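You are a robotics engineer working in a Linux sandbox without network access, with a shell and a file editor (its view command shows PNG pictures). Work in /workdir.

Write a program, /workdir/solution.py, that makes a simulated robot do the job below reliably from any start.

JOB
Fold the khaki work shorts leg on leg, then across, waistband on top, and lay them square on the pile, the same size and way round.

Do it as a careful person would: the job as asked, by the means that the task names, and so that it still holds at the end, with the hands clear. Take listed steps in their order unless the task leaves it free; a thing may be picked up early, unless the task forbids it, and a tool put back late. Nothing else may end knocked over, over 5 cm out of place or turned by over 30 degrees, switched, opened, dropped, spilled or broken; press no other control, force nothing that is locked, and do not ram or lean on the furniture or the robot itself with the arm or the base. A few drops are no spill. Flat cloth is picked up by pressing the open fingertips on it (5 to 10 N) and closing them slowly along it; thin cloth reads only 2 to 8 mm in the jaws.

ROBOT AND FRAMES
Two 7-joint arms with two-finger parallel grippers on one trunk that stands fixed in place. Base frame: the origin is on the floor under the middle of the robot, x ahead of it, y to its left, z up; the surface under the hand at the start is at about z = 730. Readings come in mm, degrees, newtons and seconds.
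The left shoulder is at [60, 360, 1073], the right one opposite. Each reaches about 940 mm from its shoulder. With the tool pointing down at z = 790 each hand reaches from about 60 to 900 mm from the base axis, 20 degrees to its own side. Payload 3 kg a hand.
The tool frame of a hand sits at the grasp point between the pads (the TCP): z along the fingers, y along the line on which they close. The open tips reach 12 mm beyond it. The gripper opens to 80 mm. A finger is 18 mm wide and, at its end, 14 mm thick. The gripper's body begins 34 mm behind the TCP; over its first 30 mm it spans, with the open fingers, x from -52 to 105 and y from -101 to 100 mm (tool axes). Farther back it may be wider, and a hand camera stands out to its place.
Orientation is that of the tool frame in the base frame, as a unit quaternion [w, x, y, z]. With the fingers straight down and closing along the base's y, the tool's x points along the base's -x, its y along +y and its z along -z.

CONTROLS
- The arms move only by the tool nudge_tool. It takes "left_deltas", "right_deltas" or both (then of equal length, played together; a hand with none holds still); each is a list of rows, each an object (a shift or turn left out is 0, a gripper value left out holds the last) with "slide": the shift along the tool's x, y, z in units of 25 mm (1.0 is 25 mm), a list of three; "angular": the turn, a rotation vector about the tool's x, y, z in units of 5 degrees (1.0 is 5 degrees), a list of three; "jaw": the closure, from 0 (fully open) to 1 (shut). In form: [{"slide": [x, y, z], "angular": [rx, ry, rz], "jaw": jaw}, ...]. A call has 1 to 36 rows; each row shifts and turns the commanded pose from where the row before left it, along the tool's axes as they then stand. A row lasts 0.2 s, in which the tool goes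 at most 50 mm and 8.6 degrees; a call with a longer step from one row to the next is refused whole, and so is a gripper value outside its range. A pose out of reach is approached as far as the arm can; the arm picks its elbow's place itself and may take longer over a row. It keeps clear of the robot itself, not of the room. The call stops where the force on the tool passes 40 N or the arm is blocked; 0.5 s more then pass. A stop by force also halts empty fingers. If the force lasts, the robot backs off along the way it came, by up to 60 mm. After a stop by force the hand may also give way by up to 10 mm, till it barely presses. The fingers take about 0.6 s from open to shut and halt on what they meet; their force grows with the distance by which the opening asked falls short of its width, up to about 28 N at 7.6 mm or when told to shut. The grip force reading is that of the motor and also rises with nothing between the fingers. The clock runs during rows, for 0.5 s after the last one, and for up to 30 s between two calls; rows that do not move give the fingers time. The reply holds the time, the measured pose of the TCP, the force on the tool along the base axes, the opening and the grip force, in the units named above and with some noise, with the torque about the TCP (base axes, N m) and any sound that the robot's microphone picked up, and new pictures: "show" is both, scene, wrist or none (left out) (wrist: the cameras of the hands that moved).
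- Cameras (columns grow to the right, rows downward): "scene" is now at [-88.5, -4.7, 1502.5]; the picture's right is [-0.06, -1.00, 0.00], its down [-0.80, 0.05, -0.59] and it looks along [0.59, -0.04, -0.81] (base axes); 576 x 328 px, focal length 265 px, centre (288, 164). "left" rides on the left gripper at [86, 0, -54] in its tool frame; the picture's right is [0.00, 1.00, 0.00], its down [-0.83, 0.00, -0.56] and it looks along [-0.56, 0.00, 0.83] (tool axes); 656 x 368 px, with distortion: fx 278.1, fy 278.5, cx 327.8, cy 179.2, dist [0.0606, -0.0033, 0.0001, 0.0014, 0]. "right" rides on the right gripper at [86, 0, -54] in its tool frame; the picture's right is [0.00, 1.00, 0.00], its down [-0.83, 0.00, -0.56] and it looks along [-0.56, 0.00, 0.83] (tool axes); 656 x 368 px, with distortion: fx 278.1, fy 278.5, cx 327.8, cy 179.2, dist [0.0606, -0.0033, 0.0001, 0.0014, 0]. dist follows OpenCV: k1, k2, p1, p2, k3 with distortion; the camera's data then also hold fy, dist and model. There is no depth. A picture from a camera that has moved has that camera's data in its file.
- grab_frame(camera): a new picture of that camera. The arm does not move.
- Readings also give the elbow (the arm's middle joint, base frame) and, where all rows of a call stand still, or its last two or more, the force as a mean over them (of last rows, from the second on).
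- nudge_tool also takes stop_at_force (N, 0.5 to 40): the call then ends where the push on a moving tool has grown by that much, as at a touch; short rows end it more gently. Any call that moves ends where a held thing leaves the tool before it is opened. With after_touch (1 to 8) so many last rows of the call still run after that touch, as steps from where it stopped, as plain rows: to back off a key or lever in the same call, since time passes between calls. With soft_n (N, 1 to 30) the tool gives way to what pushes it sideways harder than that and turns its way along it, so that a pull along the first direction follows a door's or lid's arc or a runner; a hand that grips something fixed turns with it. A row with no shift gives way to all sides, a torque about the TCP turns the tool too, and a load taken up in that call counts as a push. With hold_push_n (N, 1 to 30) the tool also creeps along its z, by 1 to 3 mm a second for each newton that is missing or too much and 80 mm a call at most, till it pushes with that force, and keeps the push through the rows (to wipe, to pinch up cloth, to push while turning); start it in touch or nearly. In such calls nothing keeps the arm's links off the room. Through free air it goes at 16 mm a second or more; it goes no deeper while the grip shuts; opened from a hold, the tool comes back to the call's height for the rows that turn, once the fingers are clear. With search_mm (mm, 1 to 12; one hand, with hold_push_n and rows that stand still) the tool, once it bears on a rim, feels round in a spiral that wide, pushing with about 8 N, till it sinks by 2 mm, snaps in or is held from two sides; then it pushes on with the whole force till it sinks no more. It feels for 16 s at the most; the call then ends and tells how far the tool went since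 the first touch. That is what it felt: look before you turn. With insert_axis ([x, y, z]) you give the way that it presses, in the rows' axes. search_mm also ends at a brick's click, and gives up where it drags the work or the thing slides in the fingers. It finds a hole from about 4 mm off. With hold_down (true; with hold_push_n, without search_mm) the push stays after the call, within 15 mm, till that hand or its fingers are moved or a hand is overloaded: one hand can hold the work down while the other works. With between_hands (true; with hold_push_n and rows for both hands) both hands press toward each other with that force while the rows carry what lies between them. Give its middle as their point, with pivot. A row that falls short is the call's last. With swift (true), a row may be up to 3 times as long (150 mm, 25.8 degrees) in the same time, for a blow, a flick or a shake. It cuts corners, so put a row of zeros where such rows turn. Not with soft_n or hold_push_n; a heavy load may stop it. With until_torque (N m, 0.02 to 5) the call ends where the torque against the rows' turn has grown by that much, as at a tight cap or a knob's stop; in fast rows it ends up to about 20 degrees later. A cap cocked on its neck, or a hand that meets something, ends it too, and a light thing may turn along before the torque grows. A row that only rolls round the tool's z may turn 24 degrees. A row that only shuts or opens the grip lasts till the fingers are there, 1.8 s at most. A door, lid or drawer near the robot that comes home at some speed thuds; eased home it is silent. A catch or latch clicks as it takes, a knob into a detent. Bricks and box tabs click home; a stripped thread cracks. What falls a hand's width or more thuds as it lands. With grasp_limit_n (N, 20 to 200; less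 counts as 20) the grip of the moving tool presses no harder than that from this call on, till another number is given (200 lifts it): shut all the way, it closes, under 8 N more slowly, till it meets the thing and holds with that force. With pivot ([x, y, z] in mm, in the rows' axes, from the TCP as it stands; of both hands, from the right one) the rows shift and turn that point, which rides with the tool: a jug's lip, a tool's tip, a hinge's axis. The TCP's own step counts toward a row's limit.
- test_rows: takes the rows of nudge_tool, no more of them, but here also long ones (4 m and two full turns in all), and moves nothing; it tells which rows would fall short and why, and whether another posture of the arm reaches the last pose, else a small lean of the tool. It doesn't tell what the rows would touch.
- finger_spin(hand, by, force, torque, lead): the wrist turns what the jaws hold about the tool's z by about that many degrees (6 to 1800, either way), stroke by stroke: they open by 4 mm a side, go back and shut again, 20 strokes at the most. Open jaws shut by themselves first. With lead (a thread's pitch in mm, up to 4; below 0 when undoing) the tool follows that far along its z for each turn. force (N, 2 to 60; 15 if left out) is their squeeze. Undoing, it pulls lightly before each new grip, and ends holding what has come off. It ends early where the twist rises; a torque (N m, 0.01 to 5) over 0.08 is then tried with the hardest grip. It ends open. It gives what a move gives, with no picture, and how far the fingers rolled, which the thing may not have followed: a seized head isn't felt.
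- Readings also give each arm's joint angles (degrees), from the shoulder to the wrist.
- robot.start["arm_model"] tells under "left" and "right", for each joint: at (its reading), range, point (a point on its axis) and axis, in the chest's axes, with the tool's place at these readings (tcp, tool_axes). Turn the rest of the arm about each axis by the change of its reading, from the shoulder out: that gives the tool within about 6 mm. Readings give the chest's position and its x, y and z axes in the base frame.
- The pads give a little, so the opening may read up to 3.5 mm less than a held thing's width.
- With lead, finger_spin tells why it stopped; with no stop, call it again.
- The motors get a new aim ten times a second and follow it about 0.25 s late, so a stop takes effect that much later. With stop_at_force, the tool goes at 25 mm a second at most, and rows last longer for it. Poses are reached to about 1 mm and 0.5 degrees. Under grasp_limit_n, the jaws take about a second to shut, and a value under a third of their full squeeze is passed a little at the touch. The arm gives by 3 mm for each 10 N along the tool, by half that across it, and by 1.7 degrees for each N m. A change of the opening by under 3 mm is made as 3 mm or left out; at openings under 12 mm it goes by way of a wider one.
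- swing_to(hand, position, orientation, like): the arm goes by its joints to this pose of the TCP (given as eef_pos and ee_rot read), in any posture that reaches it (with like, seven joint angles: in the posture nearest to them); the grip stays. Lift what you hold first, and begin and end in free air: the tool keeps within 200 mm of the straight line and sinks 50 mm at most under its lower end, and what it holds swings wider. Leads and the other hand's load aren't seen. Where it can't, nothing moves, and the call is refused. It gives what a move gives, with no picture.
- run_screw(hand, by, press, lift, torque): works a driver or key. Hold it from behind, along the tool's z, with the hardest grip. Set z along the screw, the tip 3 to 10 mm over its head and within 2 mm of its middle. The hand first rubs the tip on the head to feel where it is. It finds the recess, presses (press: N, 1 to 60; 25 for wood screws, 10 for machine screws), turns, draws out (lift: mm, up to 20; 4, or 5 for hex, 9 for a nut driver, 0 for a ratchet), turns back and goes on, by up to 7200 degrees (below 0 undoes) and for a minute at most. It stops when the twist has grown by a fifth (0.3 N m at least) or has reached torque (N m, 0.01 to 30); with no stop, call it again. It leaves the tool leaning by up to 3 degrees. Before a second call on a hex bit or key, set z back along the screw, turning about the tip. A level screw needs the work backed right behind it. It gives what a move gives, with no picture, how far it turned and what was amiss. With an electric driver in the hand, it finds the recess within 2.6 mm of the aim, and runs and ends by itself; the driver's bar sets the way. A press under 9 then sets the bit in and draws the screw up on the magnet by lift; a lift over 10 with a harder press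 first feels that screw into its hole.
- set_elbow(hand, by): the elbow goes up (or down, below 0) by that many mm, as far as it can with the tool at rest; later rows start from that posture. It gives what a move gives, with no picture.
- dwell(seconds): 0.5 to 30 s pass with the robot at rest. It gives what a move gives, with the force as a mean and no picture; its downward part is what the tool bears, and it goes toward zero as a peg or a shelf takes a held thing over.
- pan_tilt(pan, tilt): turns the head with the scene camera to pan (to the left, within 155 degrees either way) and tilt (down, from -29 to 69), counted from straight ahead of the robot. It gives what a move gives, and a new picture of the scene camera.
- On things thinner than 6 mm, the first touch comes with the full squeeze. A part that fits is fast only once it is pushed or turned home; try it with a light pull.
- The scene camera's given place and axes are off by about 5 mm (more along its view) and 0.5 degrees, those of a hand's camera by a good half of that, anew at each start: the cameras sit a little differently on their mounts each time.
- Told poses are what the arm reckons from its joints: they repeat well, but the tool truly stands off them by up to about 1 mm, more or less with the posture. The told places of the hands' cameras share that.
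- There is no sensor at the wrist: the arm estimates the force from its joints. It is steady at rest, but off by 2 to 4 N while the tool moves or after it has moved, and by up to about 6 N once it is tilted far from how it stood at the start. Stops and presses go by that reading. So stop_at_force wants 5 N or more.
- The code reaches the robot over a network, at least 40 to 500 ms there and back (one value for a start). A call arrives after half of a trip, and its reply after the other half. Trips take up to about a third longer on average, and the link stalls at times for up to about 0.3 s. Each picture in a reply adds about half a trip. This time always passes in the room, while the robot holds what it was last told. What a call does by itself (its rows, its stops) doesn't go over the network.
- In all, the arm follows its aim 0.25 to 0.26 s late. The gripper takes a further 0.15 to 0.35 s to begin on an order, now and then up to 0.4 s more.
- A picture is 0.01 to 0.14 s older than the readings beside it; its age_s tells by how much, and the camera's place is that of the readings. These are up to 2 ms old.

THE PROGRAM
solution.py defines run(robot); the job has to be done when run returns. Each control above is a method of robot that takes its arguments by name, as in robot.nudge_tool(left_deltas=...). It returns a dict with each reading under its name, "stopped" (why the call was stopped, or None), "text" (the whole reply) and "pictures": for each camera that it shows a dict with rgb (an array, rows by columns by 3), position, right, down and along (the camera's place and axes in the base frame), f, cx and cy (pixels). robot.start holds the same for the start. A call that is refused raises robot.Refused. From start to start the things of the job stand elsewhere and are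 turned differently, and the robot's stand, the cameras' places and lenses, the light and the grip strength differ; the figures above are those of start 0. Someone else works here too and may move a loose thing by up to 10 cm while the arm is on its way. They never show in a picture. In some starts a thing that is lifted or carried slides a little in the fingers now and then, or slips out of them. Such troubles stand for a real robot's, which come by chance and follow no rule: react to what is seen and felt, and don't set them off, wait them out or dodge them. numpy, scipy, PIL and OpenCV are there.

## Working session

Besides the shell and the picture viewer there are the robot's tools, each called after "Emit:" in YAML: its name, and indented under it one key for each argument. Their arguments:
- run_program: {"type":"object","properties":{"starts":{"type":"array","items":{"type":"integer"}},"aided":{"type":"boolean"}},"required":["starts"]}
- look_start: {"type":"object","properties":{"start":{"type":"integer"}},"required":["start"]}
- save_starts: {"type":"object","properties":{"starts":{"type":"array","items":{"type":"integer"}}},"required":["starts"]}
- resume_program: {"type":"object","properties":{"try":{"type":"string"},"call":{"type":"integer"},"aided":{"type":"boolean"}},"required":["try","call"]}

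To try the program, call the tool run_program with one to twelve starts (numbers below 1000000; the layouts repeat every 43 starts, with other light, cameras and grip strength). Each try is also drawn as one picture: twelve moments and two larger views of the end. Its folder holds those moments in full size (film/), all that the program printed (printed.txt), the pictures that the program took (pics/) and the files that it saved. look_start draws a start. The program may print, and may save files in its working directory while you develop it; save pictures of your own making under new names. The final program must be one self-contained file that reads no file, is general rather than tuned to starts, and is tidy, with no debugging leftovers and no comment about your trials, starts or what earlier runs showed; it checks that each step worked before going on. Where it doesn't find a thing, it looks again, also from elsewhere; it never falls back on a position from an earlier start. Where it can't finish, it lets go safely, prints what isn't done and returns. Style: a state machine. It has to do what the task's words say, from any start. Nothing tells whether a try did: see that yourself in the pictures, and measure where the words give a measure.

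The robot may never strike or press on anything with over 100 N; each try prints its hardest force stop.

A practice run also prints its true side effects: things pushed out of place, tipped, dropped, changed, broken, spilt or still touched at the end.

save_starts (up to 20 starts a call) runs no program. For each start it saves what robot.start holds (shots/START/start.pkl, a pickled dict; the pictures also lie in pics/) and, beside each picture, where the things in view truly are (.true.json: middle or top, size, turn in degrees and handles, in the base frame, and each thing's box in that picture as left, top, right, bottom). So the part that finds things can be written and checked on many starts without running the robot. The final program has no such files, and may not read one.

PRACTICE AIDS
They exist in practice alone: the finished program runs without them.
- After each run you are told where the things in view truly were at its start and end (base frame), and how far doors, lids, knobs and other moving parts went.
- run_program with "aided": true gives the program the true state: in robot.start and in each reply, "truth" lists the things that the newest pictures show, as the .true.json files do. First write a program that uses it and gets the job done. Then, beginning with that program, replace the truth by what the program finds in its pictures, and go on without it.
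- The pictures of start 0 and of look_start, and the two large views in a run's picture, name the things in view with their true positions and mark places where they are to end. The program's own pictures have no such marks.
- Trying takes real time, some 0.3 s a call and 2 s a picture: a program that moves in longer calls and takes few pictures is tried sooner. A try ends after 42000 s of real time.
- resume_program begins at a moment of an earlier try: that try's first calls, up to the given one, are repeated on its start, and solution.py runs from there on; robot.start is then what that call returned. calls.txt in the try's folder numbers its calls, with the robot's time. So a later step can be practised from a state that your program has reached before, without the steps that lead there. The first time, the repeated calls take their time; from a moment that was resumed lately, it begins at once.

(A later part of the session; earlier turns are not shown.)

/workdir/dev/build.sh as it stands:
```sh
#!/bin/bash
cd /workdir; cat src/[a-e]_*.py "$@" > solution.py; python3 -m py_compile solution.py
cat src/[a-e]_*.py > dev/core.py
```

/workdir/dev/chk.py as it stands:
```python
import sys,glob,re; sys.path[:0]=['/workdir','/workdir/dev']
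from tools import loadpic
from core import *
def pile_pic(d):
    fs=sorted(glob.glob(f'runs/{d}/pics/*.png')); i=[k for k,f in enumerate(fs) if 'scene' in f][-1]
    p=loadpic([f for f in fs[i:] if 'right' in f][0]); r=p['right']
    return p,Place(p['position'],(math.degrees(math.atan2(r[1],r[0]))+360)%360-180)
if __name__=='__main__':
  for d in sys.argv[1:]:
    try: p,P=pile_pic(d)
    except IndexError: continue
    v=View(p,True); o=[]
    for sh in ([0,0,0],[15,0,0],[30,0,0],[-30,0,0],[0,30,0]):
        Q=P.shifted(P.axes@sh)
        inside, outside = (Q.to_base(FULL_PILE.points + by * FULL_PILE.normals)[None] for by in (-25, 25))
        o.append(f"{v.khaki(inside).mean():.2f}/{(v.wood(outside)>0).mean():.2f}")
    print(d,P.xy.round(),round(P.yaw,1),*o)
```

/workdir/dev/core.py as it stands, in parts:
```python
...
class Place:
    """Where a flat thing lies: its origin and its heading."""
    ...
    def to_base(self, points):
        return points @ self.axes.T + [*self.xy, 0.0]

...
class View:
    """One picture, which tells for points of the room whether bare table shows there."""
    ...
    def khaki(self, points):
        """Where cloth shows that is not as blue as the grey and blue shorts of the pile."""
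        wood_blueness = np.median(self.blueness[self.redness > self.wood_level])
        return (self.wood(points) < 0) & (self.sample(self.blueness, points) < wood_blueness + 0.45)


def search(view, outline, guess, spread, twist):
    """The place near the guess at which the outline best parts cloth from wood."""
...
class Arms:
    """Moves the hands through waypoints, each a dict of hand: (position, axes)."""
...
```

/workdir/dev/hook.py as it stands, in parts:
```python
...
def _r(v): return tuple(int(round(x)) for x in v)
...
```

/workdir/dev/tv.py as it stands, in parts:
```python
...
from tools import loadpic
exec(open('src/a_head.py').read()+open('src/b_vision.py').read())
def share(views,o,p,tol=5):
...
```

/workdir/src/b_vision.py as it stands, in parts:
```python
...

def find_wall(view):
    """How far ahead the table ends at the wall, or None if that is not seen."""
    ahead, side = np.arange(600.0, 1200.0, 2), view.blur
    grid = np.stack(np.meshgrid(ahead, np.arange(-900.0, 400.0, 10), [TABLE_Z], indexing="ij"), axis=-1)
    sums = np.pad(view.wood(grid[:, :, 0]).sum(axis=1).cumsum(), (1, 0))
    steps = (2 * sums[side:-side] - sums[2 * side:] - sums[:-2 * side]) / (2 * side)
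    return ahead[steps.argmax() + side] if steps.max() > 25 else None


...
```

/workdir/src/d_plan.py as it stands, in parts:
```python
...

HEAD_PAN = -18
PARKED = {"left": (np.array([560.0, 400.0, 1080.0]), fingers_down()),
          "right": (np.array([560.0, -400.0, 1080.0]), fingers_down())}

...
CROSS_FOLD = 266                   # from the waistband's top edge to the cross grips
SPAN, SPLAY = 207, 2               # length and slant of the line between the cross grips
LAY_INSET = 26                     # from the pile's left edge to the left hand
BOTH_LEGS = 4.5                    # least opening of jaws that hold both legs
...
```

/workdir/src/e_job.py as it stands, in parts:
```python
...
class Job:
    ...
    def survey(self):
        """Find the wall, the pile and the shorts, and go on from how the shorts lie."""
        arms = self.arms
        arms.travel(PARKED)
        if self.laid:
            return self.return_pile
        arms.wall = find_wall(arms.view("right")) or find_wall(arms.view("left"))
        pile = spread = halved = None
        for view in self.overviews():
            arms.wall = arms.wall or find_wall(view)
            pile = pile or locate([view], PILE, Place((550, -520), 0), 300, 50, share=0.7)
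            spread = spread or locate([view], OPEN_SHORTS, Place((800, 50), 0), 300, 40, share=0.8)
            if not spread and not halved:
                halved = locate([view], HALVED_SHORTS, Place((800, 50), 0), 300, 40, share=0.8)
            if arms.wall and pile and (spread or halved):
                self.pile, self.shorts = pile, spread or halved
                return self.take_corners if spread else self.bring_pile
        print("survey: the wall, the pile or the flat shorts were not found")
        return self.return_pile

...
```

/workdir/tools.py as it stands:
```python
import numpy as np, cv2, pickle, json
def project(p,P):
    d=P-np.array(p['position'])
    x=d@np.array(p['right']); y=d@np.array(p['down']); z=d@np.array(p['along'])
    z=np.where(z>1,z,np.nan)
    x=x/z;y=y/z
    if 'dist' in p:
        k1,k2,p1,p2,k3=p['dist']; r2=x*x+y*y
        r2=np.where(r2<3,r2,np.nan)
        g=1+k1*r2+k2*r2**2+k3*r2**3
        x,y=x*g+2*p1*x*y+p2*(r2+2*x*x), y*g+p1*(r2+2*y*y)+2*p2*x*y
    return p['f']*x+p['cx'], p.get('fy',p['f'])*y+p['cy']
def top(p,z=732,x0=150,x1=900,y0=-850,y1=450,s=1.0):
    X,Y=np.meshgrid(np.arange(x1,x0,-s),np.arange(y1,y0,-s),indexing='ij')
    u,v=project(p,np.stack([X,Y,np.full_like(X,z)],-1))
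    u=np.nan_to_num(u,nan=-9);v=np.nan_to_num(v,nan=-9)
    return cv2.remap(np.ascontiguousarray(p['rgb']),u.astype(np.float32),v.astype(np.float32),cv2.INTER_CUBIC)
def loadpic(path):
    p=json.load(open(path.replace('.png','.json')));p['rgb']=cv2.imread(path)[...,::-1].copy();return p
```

```bash
cd /workdir; cat dev/ontop.py; python3 dev/ontop.py 058_start55 069_start55 066_start55 058_start50 070_start50 067_start50 2>&1 | tail
```

```text
import sys,glob,re; sys.path[:0]=['/workdir','/workdir/dev']
from tools import *
from core import Place,np,math,View
from chk import pile_pic
ims=[]
for d in sys.argv[1:]:
    fs=sorted(glob.glob(f'runs/{d}/pics/*right.png')); p=loadpic(fs[-1]); r=p['right']
    p0,P=pile_pic(d)
    if np.abs(np.array(p0['position'])-p['position']).max()>5:   # pushed back: the last look is after the push
        from core import locate,FULL_PILE
        P1=Place(p['position'],math.degrees(math.atan2(r[1],r[0]))-180); tag='*'
    else: tag=''
    A,N=np.meshgrid(np.arange(200,-200,-1.),np.arange(210,-210,-1.),indexing='ij')
    for pic,Q,t in [(p0,P,'')]+([(p,locate([View(p,True)],FULL_PILE,P1,60,15,0.3) or P1,' pushed back')] if tag and '-p' not in d else []):
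        G=Q.to_base(np.stack([A,N,np.full_like(A,775)],-1)); u,v=project(pic,G)
        m=cv2.morphologyEx(View(pic,True).khaki(G).astype(np.uint8),cv2.MORPH_OPEN,np.ones((5,5),np.uint8))
        n,lab=cv2.connectedComponents(m); m=lab==lab[200,210]
        ext=A[m].min(),A[m].max(),N[m].min(),N[m].max()
        print(f"{d}{t}: near {ext[0]:.0f} far {ext[1]:.0f} right {ext[2]:.0f} left {ext[3]:.0f} size {ext[3]-ext[2]:.0f}x{ext[1]-ext[0]:.0f}")
        im=cv2.remap(pic['rgb'],np.nan_to_num(u).astype(np.float32),np.nan_to_num(v).astype(np.float32),cv2.INTER_CUBIC)[...,::-1]
        im=(255*(im/255.)**0.7).astype(np.uint8).copy()
        for a in (139,-139):
            for n in range(-158,159,12): cv2.circle(im,(210-n,200-a),0,(255,255,255),1)
        for n in (158,-158):
            for a in range(-139,140,12): cv2.circle(im,(210-n,200-a),0,(255,255,255),1)
        cv2.putText(im,d+t,(3,14),0,0.45,(0,255,255),1); ims.append(cv2.resize(im,None,fx=0.8,fy=0.8,interpolation=cv2.INTER_AREA))
cols=4; H,W=ims[0].shape[:2];rows=-(-len(ims)//cols);out=np.zeros((rows*H,cols*W,3),np.uint8)
for k,i in enumerate(ims): out[k//cols*H:k//cols*H+H,k%cols*W:k%cols*W+W]=i
cv2.imwrite('/workdir/m0.png',out)
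058_start55: near -139 far 134 right -138 left 159 size 297x273
Traceback (most recent call last):
  File "/workdir/dev/ontop.py", line 8, in <module>
    p0,P=pile_pic(d)
         ~~~~~~~~^^^
  File "/workdir/dev/chk.py", line 5, in pile_pic
    fs=sorted(glob.glob(f'runs/{d}/pics/*.png')); i=[k for k,f in enumerate(fs) if 'scene' in f][-1]
                                                    ~~~~~~~~~~~~~~~~~~~~~~~~~~~~~~~~~~~~~~~~~~~~^^^^
IndexError: list index out of range
```

```bash
cd /workdir; cat > dev/ontop2.py <<'E'
import sys,glob,re; sys.path[:0]=['/workdir','/workdir/dev']
from tools import *
from core import Place,np,math,View
ims=[]
for d in sys.argv[1:]:
    fs=sorted(glob.glob(f'runs/{d}/pics/*right.png')); pic=loadpic(fs[-1])
    m=re.search(r'pile \[ *([-\d.]+) +([-\d.]+) *\] ([-\d.]+)',open(f'runs/{d}/printed.txt').read())
    Q=Place((float(m[1]),float(m[2])),float(m[3]))
    A,N=np.meshgrid(np.arange(200,-200,-1.),np.arange(210,-210,-1.),indexing='ij')
    G=Q.to_base(np.stack([A,N,np.full_like(A,775)],-1)); u,v=project(pic,G)
    m=cv2.morphologyEx(View(pic,True).khaki(G).astype(np.uint8),cv2.MORPH_OPEN,np.ones((5,5),np.uint8))
    n,lab=cv2.connectedComponents(m); m=lab==lab[200,210]
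    ext=A[m].min(),A[m].max(),N[m].min(),N[m].max()
    print(f"{d}: near {ext[0]:.0f} far {ext[1]:.0f} right {ext[2]:.0f} left {ext[3]:.0f} size {ext[3]-ext[2]:.0f}x{ext[1]-ext[0]:.0f}")
    im=cv2.remap(pic['rgb'],np.nan_to_num(u).astype(np.float32),np.nan_to_num(v).astype(np.float32),cv2.INTER_CUBIC)[...,::-1]
    im=(255*(im/255.)**0.7).astype(np.uint8).copy()
    for a in (139,-139):
        for n in range(-158,159,12): cv2.circle(im,(210-n,200-a),0,(255,255,255),1)
    for n in (158,-158):
        for a in range(-139,140,12): cv2.circle(im,(210-n,200-a),0,(255,255,255),1)
    cv2.putText(im,d,(3,14),0,0.45,(0,255,255),1); ims.append(im)
cols=4; H,W=ims[0].shape[:2];rows=-(-len(ims)//cols);out=np.zeros((rows*H,cols*W,3),np.uint8)
for k,i in enumerate(ims): out[k//cols*H:k//cols*H+H,k%cols*W:k%cols*W+W]=i
cv2.imwrite('/workdir/m0.png',out)
E
python3 dev/ontop2.py 058_start55 069_start55 066_start55 068_start25 058_start50 070_start50 067_start50 072_start22 2>&1 | tail
```

```text
058_start55: near -140 far 132 right -140 left 157 size 297x272
069_start55: near -138 far 136 right -162 left 152 size 314x274
066_start55: near -142 far 136 right -160 left 154 size 314x278
068_start25: near -140 far 136 right -144 left 157 size 301x276
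058_start50: near -134 far 135 right -164 left 164 size 328x269
070_start50: near -140 far 146 right -164 left 150 size 314x286
067_start50: near -152 far 140 right -165 left 152 size 317x292
072_start22: near -153 far 137 right -167 left 152 size 319x290
```

View /workdir/m0.png

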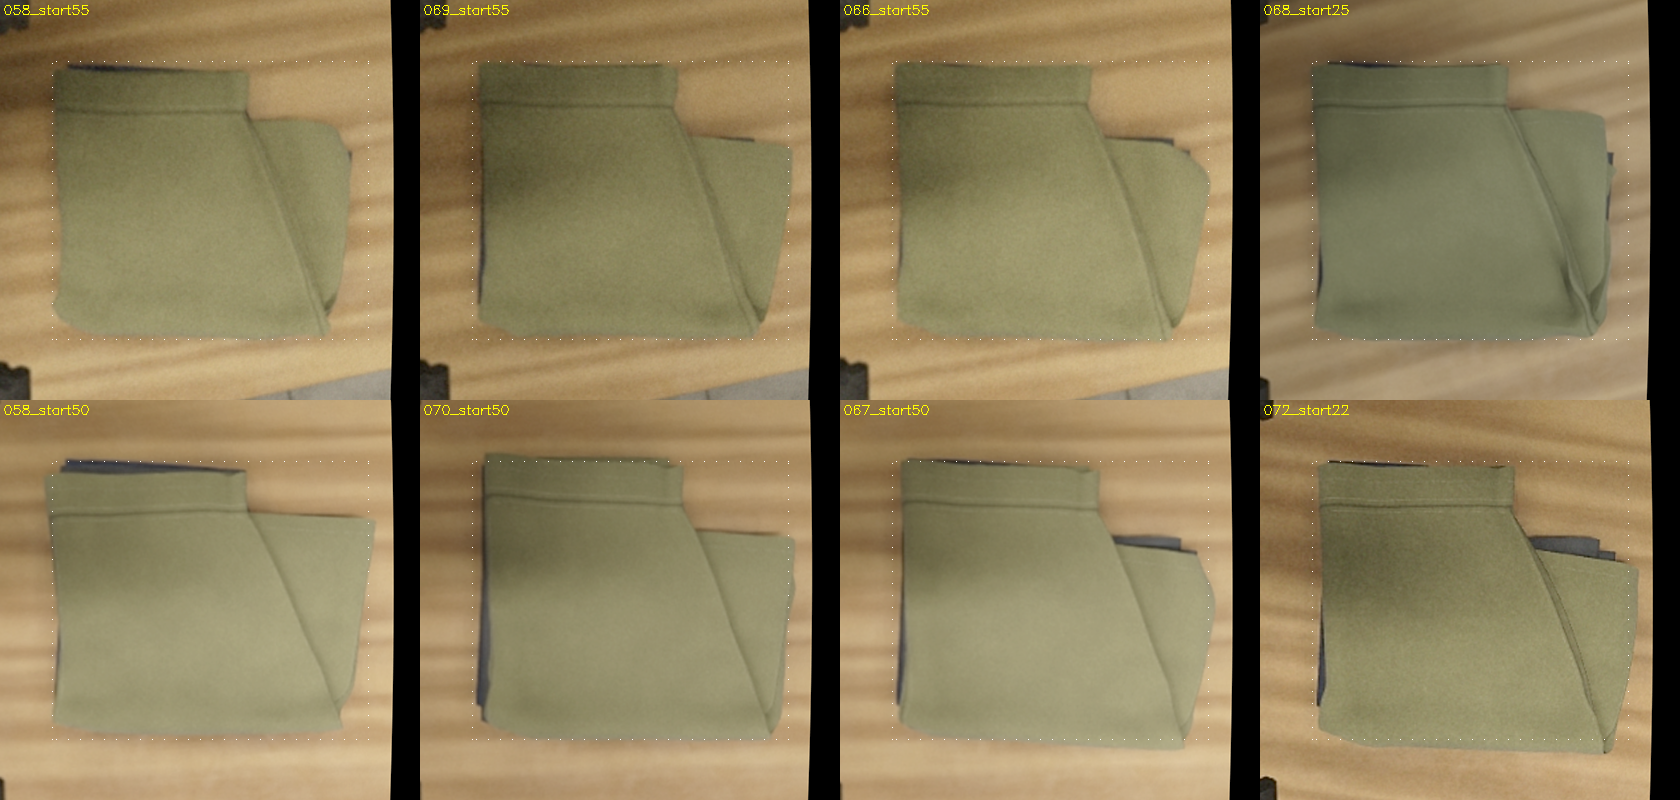

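```bash
cd /workdir; python3 - <<'E'
import re
p='src/d_plan.py'; s=open(p).read()
s=s.replace("SPAN, SPLAY = 207, 2               # length","SPAN, SPLAY = 207, 2.5             # length")
s=s.replace("LAY_INSET = 26 ","LAY_INSET = 29 ")
s=s.replace('''HEAD_PAN = -18
''','''HEAD_PAN = -18
TABLE_MIDDLE, TABLE_RIGHT = Place((800, 50), 0), Place((550, -520), 0)  # where searches begin
''')
open(p,'w').write(s)
p='src/e_job.py'; s=open(p).read()
s=s.replace("Place((550, -520), 0)","TABLE_RIGHT").replace("Place((800, 50), 0)","TABLE_MIDDLE")
open(p,'w').write(s)
E
dev/build.sh; python3 - <<'E'
import re
s=open('/workdir/solution.py').read()
print([s[:m.start()].count('\n') for m in re.finditer(r'\n\n\n\n',s)], max(map(len,s.splitlines())), len(s.splitlines()))
E
diff dev/solution_v064.py solution.py; python3 -m pyflakes solution.py 2>&1 | head
```

```text
[232] 107 831
250a251
> 
377a379
> TABLE_MIDDLE, TABLE_RIGHT = Place((800, 50), 0), Place((550, -520), 0)  # where searches begin
388c390,391
< SPAN, SPLAY = 207, 2               # length and slant of the line between the cross grips
---
> SPAN, SPLAY = 207, 2.5             # length and slant of the line between the cross grips
> LAY_INSET = 29                     # from the pile's left edge to the left hand
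501c504
<     end = pile.at(PILE_NEAR + 30, PILE_LEFT - 26, TABLE_Z + PILE_HEIGHT + 42)
---
>     end = pile.at(PILE_NEAR + 30, PILE_LEFT - LAY_INSET, TABLE_Z + PILE_HEIGHT + 42)
610,611c613,614
<             pile = pile or locate([view], PILE, Place((550, -520), 0), 300, 50, share=0.7)
<             spread = spread or locate([view], OPEN_SHORTS, Place((800, 50), 0), 300, 40, share=0.8)
---
>             pile = pile or locate([view], PILE, TABLE_RIGHT, 300, 50, share=0.7)
>             spread = spread or locate([view], OPEN_SHORTS, TABLE_MIDDLE, 300, 40, share=0.8)
613c616
<                 halved = locate([view], HALVED_SHORTS, Place((800, 50), 0), 300, 40, share=0.8)
---
>                 halved = locate([view], HALVED_SHORTS, TABLE_MIDDLE, 300, 40, share=0.8)
python3.13: No module named pyflakes
```

```bash
cd /workdir; python3 - <<'E'
import re
p='src/b_vision.py'; s=open(p).read(); s=s.replace("\n\n\n\ndef find_wall","\n\n\ndef find_wall"); open(p,'w').write(s)
E
dev/build.sh; grep -c "dev hook\|truth" solution.py; cp solution.py dev/solution_v073.py; wc -l solution.py
```

```text
0
830 solution.py
```

Emit:
run_program:
  starts: [26,27,28,29,30,31]

```text
start 26: the program ran to its end; ended at 109 s after 50 calls; force stops 0; side effects: none; picture: runs/073_start26/film.png
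truly, at the start (base frame, mm): khaki work shorts middle [551.0, 37.0, 733.0], its own corners (two of the hem, then the upper outer ends) [[298.0, 343.0, 737.0], [329.0, -291.0, 737.0], [802.0, -149.0, 737.0], [782.0, 243.0, 741.0]], the middle of its top edge [793.0, 49.0, 732.0], 100% lying open; folded grey shorts middle [499.0, -563.0, 754.0], turned -84.0 degrees; folded blue shorts middle [492.0, -562.0, 738.0], turned -87.0 degrees
truly, at the end (base frame, mm): khaki work shorts middle [471.0, -547.0, 771.0], its own corners (two of the hem, then the upper outer ends) [[540.0, -702.0, 764.0], [567.0, -702.0, 765.0], [637.0, -564.0, 767.0], [626.0, -583.0, 779.0]], the middle of its top edge [605.0, -391.0, 781.0], 32% lying open; folded grey shorts middle [499.0, -563.0, 754.0], turned -84.0 degrees; folded blue shorts middle [492.0, -562.0, 738.0], turned -87.0 degrees
Done.

start 27: the program ran to its end; ended at 98 s after 50 calls; force stops 0; side effects: none; picture: runs/073_start27/film.png
truly, at the start (base frame, mm): khaki work shorts middle [533.0, 20.0, 733.0], its own corners (two of the hem, then the upper outer ends) [[279.0, 324.0, 737.0], [312.0, -309.0, 736.0], [785.0, -165.0, 737.0], [764.0, 227.0, 741.0]], the middle of its top edge [775.0, 33.0, 732.0], 100% lying open; folded grey shorts middle [538.0, -513.0, 754.0], turned -76.0 degrees; folded blue shorts middle [531.0, -507.0, 738.0], turned -78.0 degrees
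truly, at the end (base frame, mm): khaki work shorts middle [518.0, -512.0, 771.0], its own corners (two of the hem, then the upper outer ends) [[610.0, -654.0, 763.0], [636.0, -656.0, 768.0], [684.0, -515.0, 767.0], [669.0, -534.0, 781.0]], the middle of its top edge [636.0, -347.0, 785.0], 31% lying open; folded grey shorts middle [538.0, -513.0, 754.0], turned -76.0 degrees; folded blue shorts middle [531.0, -507.0, 738.0], turned -78.0 degrees
Done.

start 28: the program ran to its end; ended at 117 s after 49 calls; force stops 0; side effects: none; picture: runs/073_start28/film.png
truly, at the start (base frame, mm): khaki work shorts middle [533.0, 70.0, 733.0], its own corners (two of the hem, then the upper outer ends) [[279.0, 374.0, 737.0], [312.0, -259.0, 736.0], [785.0, -115.0, 737.0], [764.0, 277.0, 741.0]], the middle of its top edge [775.0, 83.0, 732.0], 100% lying open
truly, at the end (base frame, mm): khaki work shorts middle [455.0, -510.0, 771.0], its own corners (two of the hem, then the upper outer ends) [[548.0, -663.0, 762.0], [568.0, -662.0, 770.0], [617.0, -517.0, 766.0], [608.0, -525.0, 783.0]], the middle of its top edge [569.0, -341.0, 782.0], 31% lying open; folded grey shorts middle [481.0, -519.0, 754.0], turned -78.0 degrees; folded blue shorts middle [476.0, -514.0, 738.0], turned -81.0 degrees
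Done.

start 29: the program ran to its end; ended at 104 s after 49 calls; force stops 0; side effects: none; picture: runs/073_start29/film.png
truly, at the start (base frame, mm): khaki work shorts middle [543.0, 60.0, 733.0], its own corners (two of the hem, then the upper outer ends) [[292.0, 367.0, 737.0], [319.0, -267.0, 736.0], [793.0, -128.0, 737.0], [776.0, 265.0, 741.0]], the middle of its top edge [785.0, 70.0, 732.0], 100% lying open; folded grey shorts middle [512.0, -569.0, 754.0], turned -92.0 degrees; folded blue shorts middle [504.0, -568.0, 738.0], turned -94.0 degrees
truly, at the end (base frame, mm): khaki work shorts middle [493.0, -554.0, 772.0], its own corners (two of the hem, then the upper outer ends) [[516.0, -676.0, 765.0], [546.0, -672.0, 763.0], [649.0, -605.0, 767.0], [643.0, -604.0, 780.0]], the middle of its top edge [647.0, -415.0, 776.0], 31% lying open; folded grey shorts middle [512.0, -569.0, 754.0], turned -92.0 degrees; folded blue shorts middle [504.0, -568.0, 738.0], turned -94.0 degrees
Done.

start 30: the program ran to its end; ended at 101 s after 49 calls; force stops 0; side effects: none; picture: runs/073_start30/film.png
truly, at the start (base frame, mm): khaki work shorts middle [533.0, 120.0, 733.0], its own corners (two of the hem, then the upper outer ends) [[279.0, 424.0, 737.0], [312.0, -209.0, 736.0], [785.0, -65.0, 737.0], [764.0, 327.0, 741.0]], the middle of its top edge [775.0, 133.0, 732.0], 100% lying open; folded grey shorts middle [512.0, -454.0, 754.0], turned -80.0 degrees; folded blue shorts middle [506.0, -450.0, 738.0], turned -83.0 degrees
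truly, at the end (base frame, mm): khaki work shorts middle [485.0, -442.0, 772.0], its own corners (two of the hem, then the upper outer ends) [[563.0, -590.0, 764.0], [584.0, -610.0, 769.0], [648.0, -462.0, 767.0], [635.0, -474.0, 778.0]], the middle of its top edge [613.0, -281.0, 777.0], 32% lying open; folded grey shorts middle [512.0, -454.0, 754.0], turned -80.0 degrees; folded blue shorts middle [506.0, -450.0, 738.0], turned -83.0 degrees
Done.

start 31: the program ran to its end; ended at 142 s after 71 calls; force stops 0; side effects: none; picture: runs/073_start31/film.png
truly, at the start (base frame, mm): khaki work shorts middle [533.0, 20.0, 733.0], its own corners (two of the hem, then the upper outer ends) [[279.0, 324.0, 737.0], [312.0, -309.0, 736.0], [785.0, -165.0, 737.0], [764.0, 227.0, 741.0]], the middle of its top edge [775.0, 33.0, 732.0], 100% lying open; folded grey shorts middle [518.0, -537.0, 754.0], turned -108.0 degrees; folded blue shorts middle [521.0, -525.0, 738.0], turned -110.0 degrees
truly, at the end (base frame, mm): khaki work shorts middle [494.0, -495.0, 771.0], its own corners (two of the hem, then the upper outer ends) [[472.0, -665.0, 762.0], [501.0, -692.0, 762.0], [624.0, -595.0, 766.0], [627.0, -585.0, 781.0]], the middle of its top edge [682.0, -410.0, 772.0], 32% lying open; folded grey shorts middle [511.0, -516.0, 754.0], turned -109.0 degrees; folded blue shorts middle [514.0, -503.0, 738.0], turned -111.0 degrees
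Done.
```

```bash
cd /workdir; python3 dev/ontop.py 073_start26 073_start27 073_start28 073_start29 073_start30 073_start31
```

```text
073_start26: near -148 far 138 right -147 left 164 size 311x286
073_start27: near -144 far 142 right -160 left 154 size 314x286
073_start28: near -146 far 140 right -162 left 160 size 322x286
073_start29: near -146 far 135 right -152 left 157 size 309x281
073_start30: near -148 far 134 right -160 left 156 size 316x282
073_start31: near -147 far 134 right -163 left 154 size 317x281
```

View /workdir/m0.png

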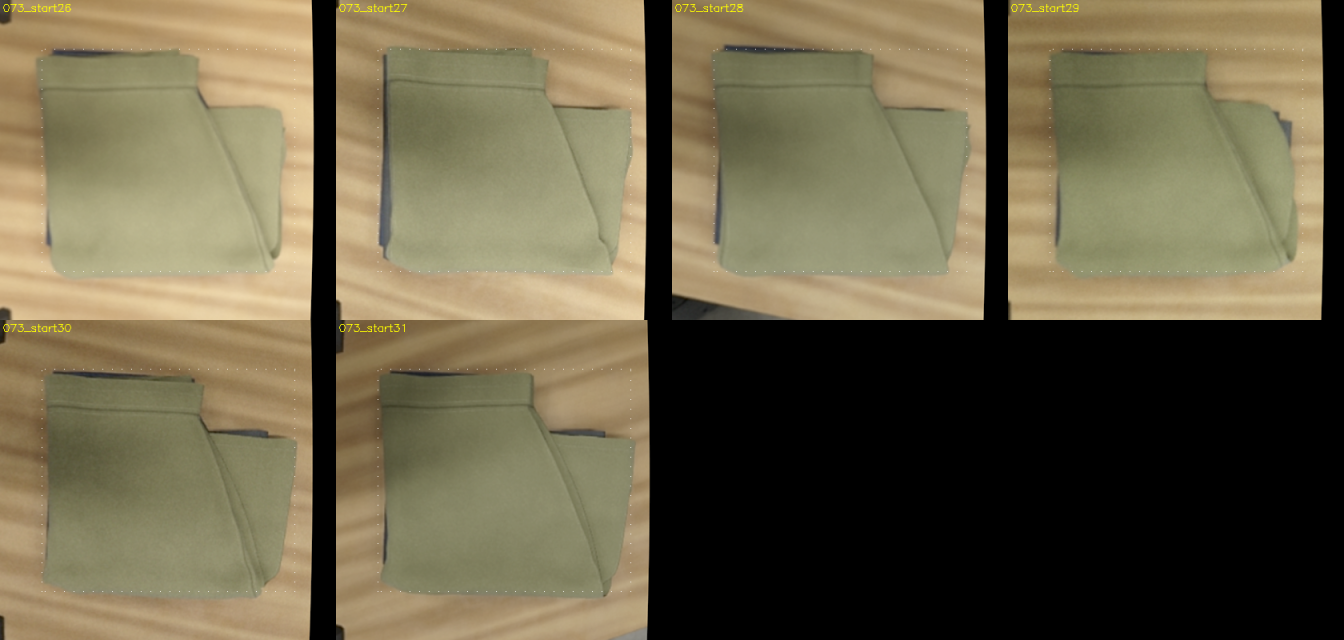

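View /workdir/runs/073_start29/film.png

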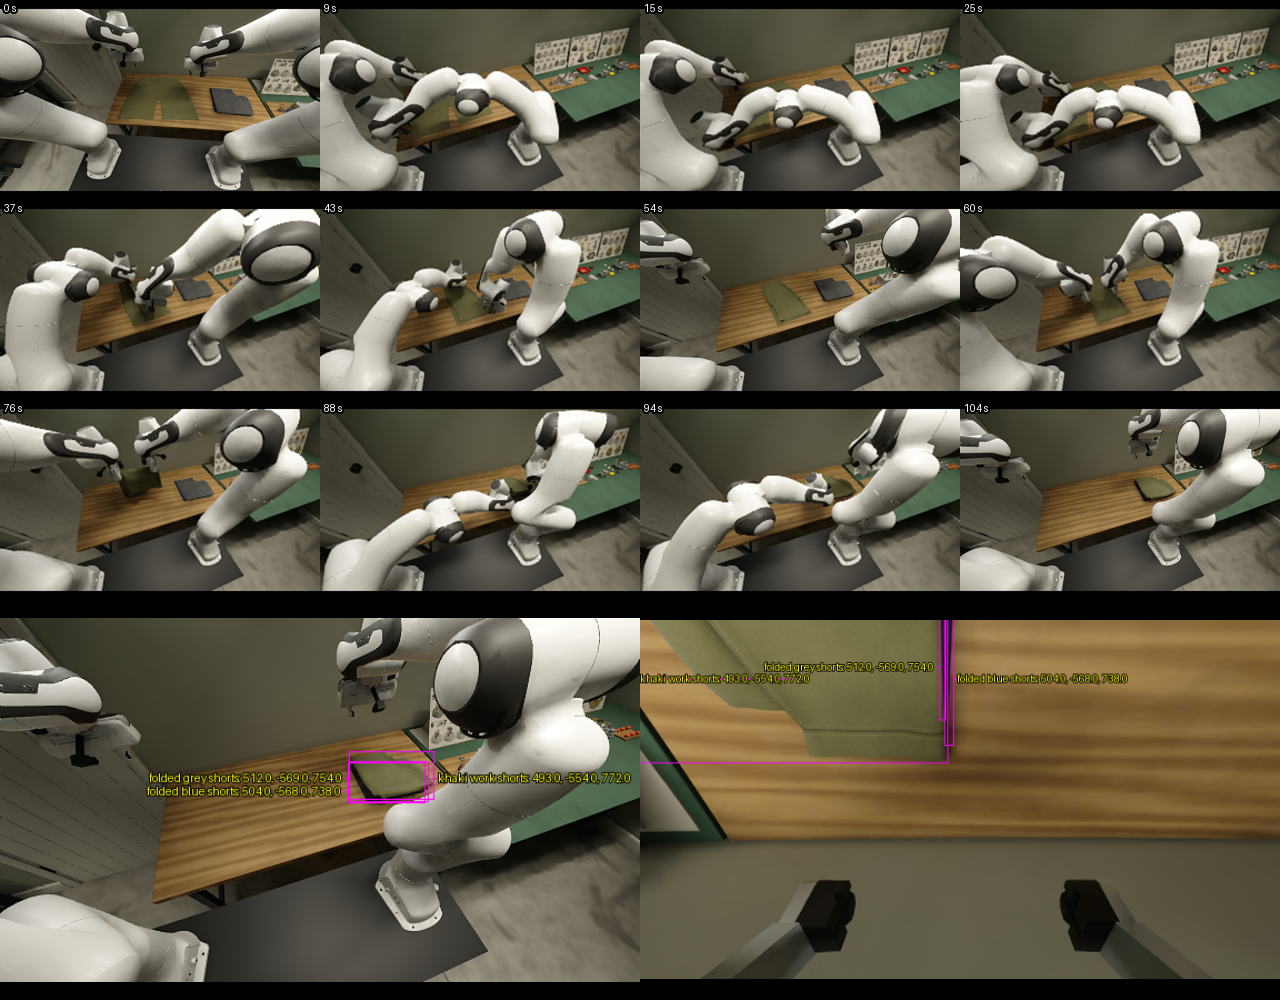

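```bash
cd /workdir; cut -c1-110 runs/073_start31/calls.txt | sed -n 22,60p; cat runs/073_start31/printed.txt
```

```text
22 47.0 s nudge_tool
23 48.4 s nudge_tool
24 49.9 s nudge_tool
25 51.0 s nudge_tool
26 52.7 s nudge_tool
27 56.7 s nudge_tool
28 56.8 s grab_frame
29 60.0 s nudge_tool
30 63.0 s nudge_tool
31 63.8 s nudge_tool
32 65.4 s nudge_tool
33 66.7 s nudge_tool
34 68.7 s nudge_tool
35 68.8 s grab_frame
36 69.8 s nudge_tool
37 69.9 s grab_frame
38 73.0 s nudge_tool
39 76.0 s nudge_tool
40 76.9 s nudge_tool
41 78.5 s nudge_tool
42 79.7 s nudge_tool
43 81.8 s nudge_tool
44 81.9 s grab_frame
45 82.8 s nudge_tool
46 82.9 s grab_frame
47 84.2 s pan_tilt
48 87.6 s nudge_tool
49 87.7 s grab_frame
50 87.9 s grab_frame
51 89.9 s nudge_tool
52 90.9 s nudge_tool
53 92.1 s nudge_tool
54 94.7 s nudge_tool
55 101.6 s nudge_tool
56 102.7 s nudge_tool
57 105.3 s nudge_tool
58 108.1 s nudge_tool
59 109.2 s pan_tilt
60 113.2 s nudge_tool
Done.
```

Emit:
run_program:
  starts: [32,33,34,35,36,37]

```text
start 32: the program ran to its end; ended at 104 s after 50 calls; force stops 0; side effects: none; picture: runs/074_start32/film.png
truly, at the start (base frame, mm): khaki work shorts middle [543.0, 82.0, 733.0], its own corners (two of the hem, then the upper outer ends) [[258.0, 358.0, 737.0], [358.0, -268.0, 737.0], [813.0, -76.0, 737.0], [751.0, 312.0, 741.0]], the middle of its top edge [782.0, 120.0, 732.0], 100% lying open; folded grey shorts middle [524.0, -515.0, 754.0], turned -100.0 degrees; folded blue shorts middle [521.0, -506.0, 738.0], turned -102.0 degrees
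truly, at the end (base frame, mm): khaki work shorts middle [507.0, -499.0, 771.0], its own corners (two of the hem, then the upper outer ends) [[516.0, -659.0, 764.0], [547.0, -682.0, 763.0], [653.0, -585.0, 765.0], [647.0, -573.0, 783.0]], the middle of its top edge [685.0, -393.0, 778.0], 32% lying open; folded grey shorts middle [524.0, -515.0, 754.0], turned -100.0 degrees; folded blue shorts middle [521.0, -506.0, 738.0], turned -102.0 degrees
Done.

start 33: the program ran to its end; ended at 296 s after 145 calls; force stops 0; side effects: none; picture: runs/074_start33/film.png
truly, at the start (base frame, mm): khaki work shorts middle [593.0, 178.0, 733.0], its own corners (two of the hem, then the upper outer ends) [[358.0, 497.0, 736.0], [353.0, -137.0, 736.0], [833.0, -22.0, 737.0], [836.0, 371.0, 741.0]], the middle of its top edge [835.0, 176.0, 732.0], 100% lying open; folded grey shorts middle [605.0, -466.0, 754.0], turned -67.0 degrees; folded blue shorts middle [590.0, -454.0, 738.0], turned -70.0 degrees
truly, at the end (base frame, mm): khaki work shorts middle [567.0, 131.0, 733.0], its own corners (two of the hem, then the upper outer ends) [[329.0, 422.0, 741.0], [362.0, -210.0, 735.0], [819.0, -43.0, 736.0], [786.0, 334.0, 739.0]], the middle of its top edge [804.0, 146.0, 732.0], 99% lying open; folded grey shorts middle [605.0, -466.0, 754.0], turned -67.0 degrees; folded blue shorts middle [590.0, -454.0, 738.0], turned -70.0 degrees
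fold_over: the left hand did not get to [773.  42. 851.]
take_corners: the right hand does not see its corner of the shorts
fold_over: the left hand did not get to [768.  46. 851.]
fold_over: the left hand did not get to [764.  48. 851.]
fold_over: the left hand did not get to [770.  61. 851.]
Not done: folding the legs; laying the shorts on the pile

start 34: the program ran to its end; ended at 149 s after 65 calls; force stops 0; side effects: none; picture: runs/074_start34/film.png
truly, at the start (base frame, mm): khaki work shorts middle [583.0, -80.0, 733.0], its own corners (two of the hem, then the upper outer ends) [[329.0, 224.0, 737.0], [362.0, -409.0, 736.0], [835.0, -265.0, 737.0], [813.0, 127.0, 741.0]], the middle of its top edge [825.0, -67.0, 732.0], 100% lying open; folded grey shorts middle [599.0, -671.0, 754.0], turned -94.0 degrees; folded blue shorts middle [590.0, -667.0, 738.0], turned -97.0 degrees
truly, at the end (base frame, mm): khaki work shorts middle [548.0, -658.0, 771.0], its own corners (two of the hem, then the upper outer ends) [[553.0, -833.0, 762.0], [590.0, -842.0, 765.0], [694.0, -739.0, 766.0], [695.0, -730.0, 782.0]], the middle of its top edge [726.0, -547.0, 772.0], 32% lying open; folded grey shorts middle [570.0, -679.0, 754.0], turned -101.0 degrees; folded blue shorts middle [568.0, -671.0, 738.0], turned -104.0 degrees
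Not done: putting the pile back in its place

start 35: the program ran to its end; ended at 95 s after 50 calls; force stops 0; side effects: none; picture: runs/074_start35/film.png
truly, at the start (base frame, mm): khaki work shorts middle [533.0, 20.0, 733.0], its own corners (two of the hem, then the upper outer ends) [[279.0, 324.0, 737.0], [312.0, -309.0, 736.0], [785.0, -165.0, 737.0], [763.0, 227.0, 741.0]], the middle of its top edge [775.0, 33.0, 732.0], 100% lying open; folded grey shorts middle [509.0, -521.0, 754.0], turned -96.0 degrees; folded blue shorts middle [502.0, -514.0, 738.0], turned -98.0 degrees
truly, at the end (base frame, mm): khaki work shorts middle [483.0, -500.0, 772.0], its own corners (two of the hem, then the upper outer ends) [[490.0, -658.0, 763.0], [539.0, -681.0, 765.0], [629.0, -556.0, 765.0], [634.0, -560.0, 785.0]], the middle of its top edge [648.0, -370.0, 776.0], 32% lying open; folded grey shorts middle [509.0, -521.0, 754.0], turned -96.0 degrees; folded blue shorts middle [502.0, -514.0, 738.0], turned -98.0 degrees
Done.

start 36: the program ran to its end; ended at 146 s after 74 calls; force stops 0; side effects: none; picture: runs/074_start36/film.png
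truly, at the start (base frame, mm): khaki work shorts middle [533.0, -30.0, 733.0], its own corners (two of the hem, then the upper outer ends) [[279.0, 274.0, 737.0], [312.0, -359.0, 736.0], [785.0, -215.0, 737.0], [764.0, 177.0, 741.0]], the middle of its top edge [775.0, -17.0, 732.0], 100% lying open; folded grey shorts middle [555.0, -587.0, 754.0], turned -99.0 degrees; folded blue shorts middle [551.0, -579.0, 738.0], turned -102.0 degrees
truly, at the end (base frame, mm): khaki work shorts middle [525.0, -573.0, 772.0], its own corners (two of the hem, then the upper outer ends) [[511.0, -716.0, 763.0], [554.0, -761.0, 762.0], [673.0, -647.0, 766.0], [661.0, -653.0, 778.0]], the middle of its top edge [701.0, -464.0, 779.0], 32% lying open; folded grey shorts middle [542.0, -591.0, 754.0], turned -101.0 degrees; folded blue shorts middle [540.0, -583.0, 738.0], turned -104.0 degrees
Done.

start 37: the program ran to its end; ended at 117 s after 50 calls; force stops 0; side effects: none; picture: runs/074_start37/film.png
truly, at the start (base frame, mm): khaki work shorts middle [533.0, 20.0, 733.0], its own corners (two of the hem, then the upper outer ends) [[279.0, 324.0, 737.0], [312.0, -309.0, 736.0], [785.0, -165.0, 737.0], [763.0, 227.0, 741.0]], the middle of its top edge [775.0, 33.0, 732.0], 100% lying open; folded grey shorts middle [516.0, -550.0, 754.0], turned -85.0 degrees; folded blue shorts middle [509.0, -550.0, 738.0], turned -88.0 degrees
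truly, at the end (base frame, mm): khaki work shorts middle [493.0, -534.0, 771.0], its own corners (two of the hem, then the upper outer ends) [[559.0, -696.0, 764.0], [582.0, -704.0, 767.0], [655.0, -561.0, 766.0], [644.0, -572.0, 780.0]], the middle of its top edge [627.0, -381.0, 780.0], 31% lying open; folded grey shorts middle [516.0, -550.0, 754.0], turned -85.0 degrees; folded blue shorts middle [509.0, -550.0, 738.0], turned -88.0 degrees
Done.
```

View /workdir/runs/074_start33/film.png

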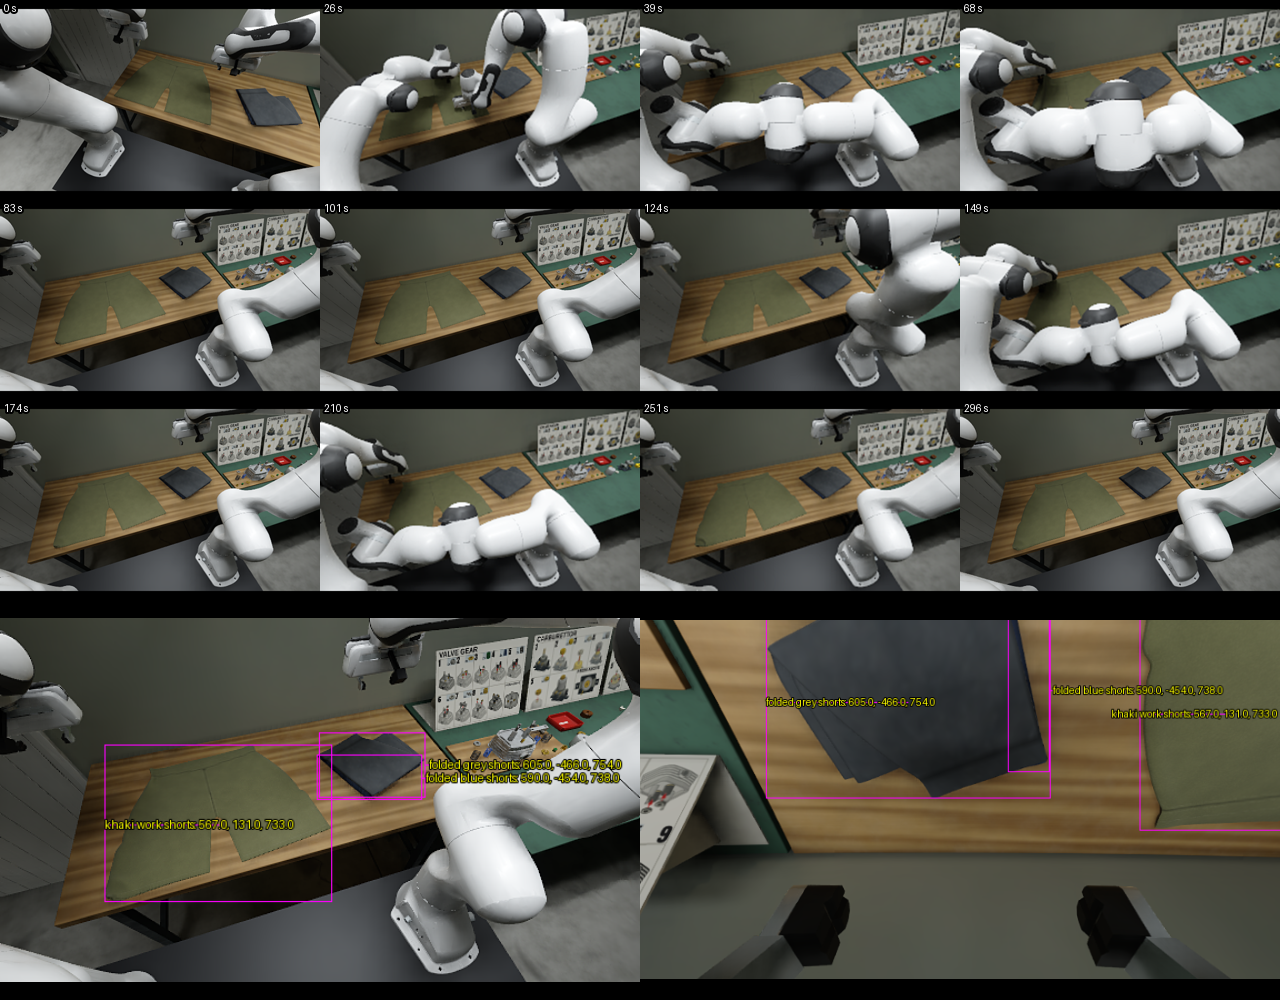

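```bash
cd /workdir; ls runs/074_start33; head -30 runs/074_start33/calls.txt; ls runs/074_start33/pics | head -30; echo; sed -n 22,70p runs/074_start34/calls.txt | tr '\n' ';'; ls runs/074_start34/pics; diff solution.py dev/solution_v073.py && echo same
```

```text
calls.txt
film
film.png
pics
printed.txt
solution.py
1 3.0 s nudge_tool
2 3.1 s grab_frame
3 4.7 s pan_tilt
4 11.8 s nudge_tool
5 11.8 s grab_frame
6 15.5 s nudge_tool
7 18.1 s nudge_tool
8 21.1 s nudge_tool
9 21.8 s nudge_tool
10 25.8 s nudge_tool
11 27.8 s nudge_tool
12 31.2 s nudge_tool
13 31.3 s grab_frame
14 32.5 s pan_tilt
15 39.0 s nudge_tool
16 39.1 s grab_frame
17 40.4 s nudge_tool
18 41.4 s nudge_tool
19 44.0 s nudge_tool
20 47.7 s nudge_tool
21 48.7 s nudge_tool
22 49.5 s nudge_tool
23 49.6 s grab_frame
24 51.4 s nudge_tool
25 52.4 s nudge_tool
26 55.0 s nudge_tool
27 58.3 s nudge_tool
28 59.3 s nudge_tool
29 61.3 s nudge_tool
30 62.3 s nudge_tool
000_left.json
000_left.png
000_right.json
000_right.png
000_scene.json
000_scene.png
002_right.json
002_right.png
003_scene.json
003_scene.png
006_right.json
006_right.png
017_right.json
017_right.png
018_scene.json
018_scene.png
021_right.json
021_right.png
029_left.json
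029_left.png
051_right.json
051_right.png
052_scene.json
052_scene.png
055_right.json
055_right.png
061_right.json
061_right.png
062_scene.json
062_scene.png

22 48.2 s nudge_tool;23 49.8 s nudge_tool;24 51.2 s nudge_tool;25 52.5 s nudge_tool;26 54.3 s nudge_tool;27 59.0 s nudge_tool;28 59.3 s grab_frame;29 62.8 s nudge_tool;30 66.0 s nudge_tool;31 67.0 s nudge_tool;32 73.4 s nudge_tool;33 74.8 s nudge_tool;34 77.0 s nudge_tool;35 77.3 s grab_frame;36 78.6 s nudge_tool;37 78.9 s grab_frame;38 80.4 s pan_tilt;39 84.2 s nudge_tool;40 84.5 s grab_frame;41 85.0 s grab_frame;42 87.2 s nudge_tool;43 88.4 s nudge_tool;44 89.6 s nudge_tool;45 92.4 s nudge_tool;46 98.0 s nudge_tool;47 99.2 s nudge_tool;48 102.0 s nudge_tool;49 105.0 s nudge_tool;50 106.3 s pan_tilt;51 111.1 s nudge_tool;52 117.3 s nudge_tool;53 118.9 s nudge_tool;54 121.1 s nudge_tool;55 123.7 s nudge_tool;56 125.5 s nudge_tool;57 130.1 s nudge_tool;58 130.3 s grab_frame;59 132.9 s nudge_tool;60 134.9 s nudge_tool;61 139.9 s nudge_tool;62 141.9 s nudge_tool;63 144.3 s nudge_tool;64 144.6 s grab_frame;65 148.5 s nudge_tool;000_left.json
000_left.png
000_right.json
000_right.png
000_scene.json
000_scene.png
002_right.json
002_right.png
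003_scene.json
003_scene.png
005_right.json
005_right.png
014_left.json
014_left.png
027_right.json
027_right.png
036_right.json
036_right.png
045_right.json
045_right.png
048_right.json
048_right.png
049_scene.json
049_scene.png
051_left.json
051_left.png
052_right.json
052_right.png
065_scene.json
065_scene.png
075_right.json
075_right.png
083_right.json
083_right.png
same
```

```bash
cd /workdir; sed -n 30,62p runs/074_start33/calls.txt | tr '\n' ';'; cat > dev/dbg33.py <<'E'
_nudge_move=Arms.move
def move(self,*w,**k):
    try: _nudge_move(self,*w,**k)
    except Trouble as t:
        print('TROUBLE',t); print(self.readings['text']); raise SystemExit
    finally:
        r=self.readings; print(r['clock'],'qL',_r(r['left_joint angles']),'qR',_r(r['right_joint angles']),'L',_r(r['left_eef_pos']),'R',_r(r['right_eef_pos']),'elb',_r(r['left_elbow']),_r(r['right_elbow']))
Arms.move=move
_run2=run
def run(robot):
    try: _run2(robot)
    except SystemExit: pass
E
dev/build.sh dev/hook.py dev/dbg33.py
```

```text
30 62.3 s nudge_tool;31 65.2 s nudge_tool;32 66.2 s nudge_tool;33 67.8 s nudge_tool;34 69.5 s nudge_tool;35 70.9 s nudge_tool;36 72.3 s nudge_tool;37 74.1 s nudge_tool;38 76.5 s nudge_tool;39 81.6 s nudge_tool;40 81.7 s grab_frame;41 82.9 s pan_tilt;42 89.4 s nudge_tool;43 89.5 s grab_frame;44 92.7 s nudge_tool;45 94.9 s nudge_tool;46 100.0 s nudge_tool;47 100.1 s grab_frame;48 101.2 s pan_tilt;49 106.9 s nudge_tool;50 107.0 s grab_frame;51 110.5 s nudge_tool;52 112.4 s nudge_tool;53 115.4 s nudge_tool;54 116.2 s nudge_tool;55 118.4 s nudge_tool;56 119.7 s nudge_tool;57 123.8 s nudge_tool;58 123.9 s grab_frame;59 125.1 s pan_tilt;60 130.9 s nudge_tool;61 131.0 s grab_frame;62 132.4 s nudge_tool;
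```

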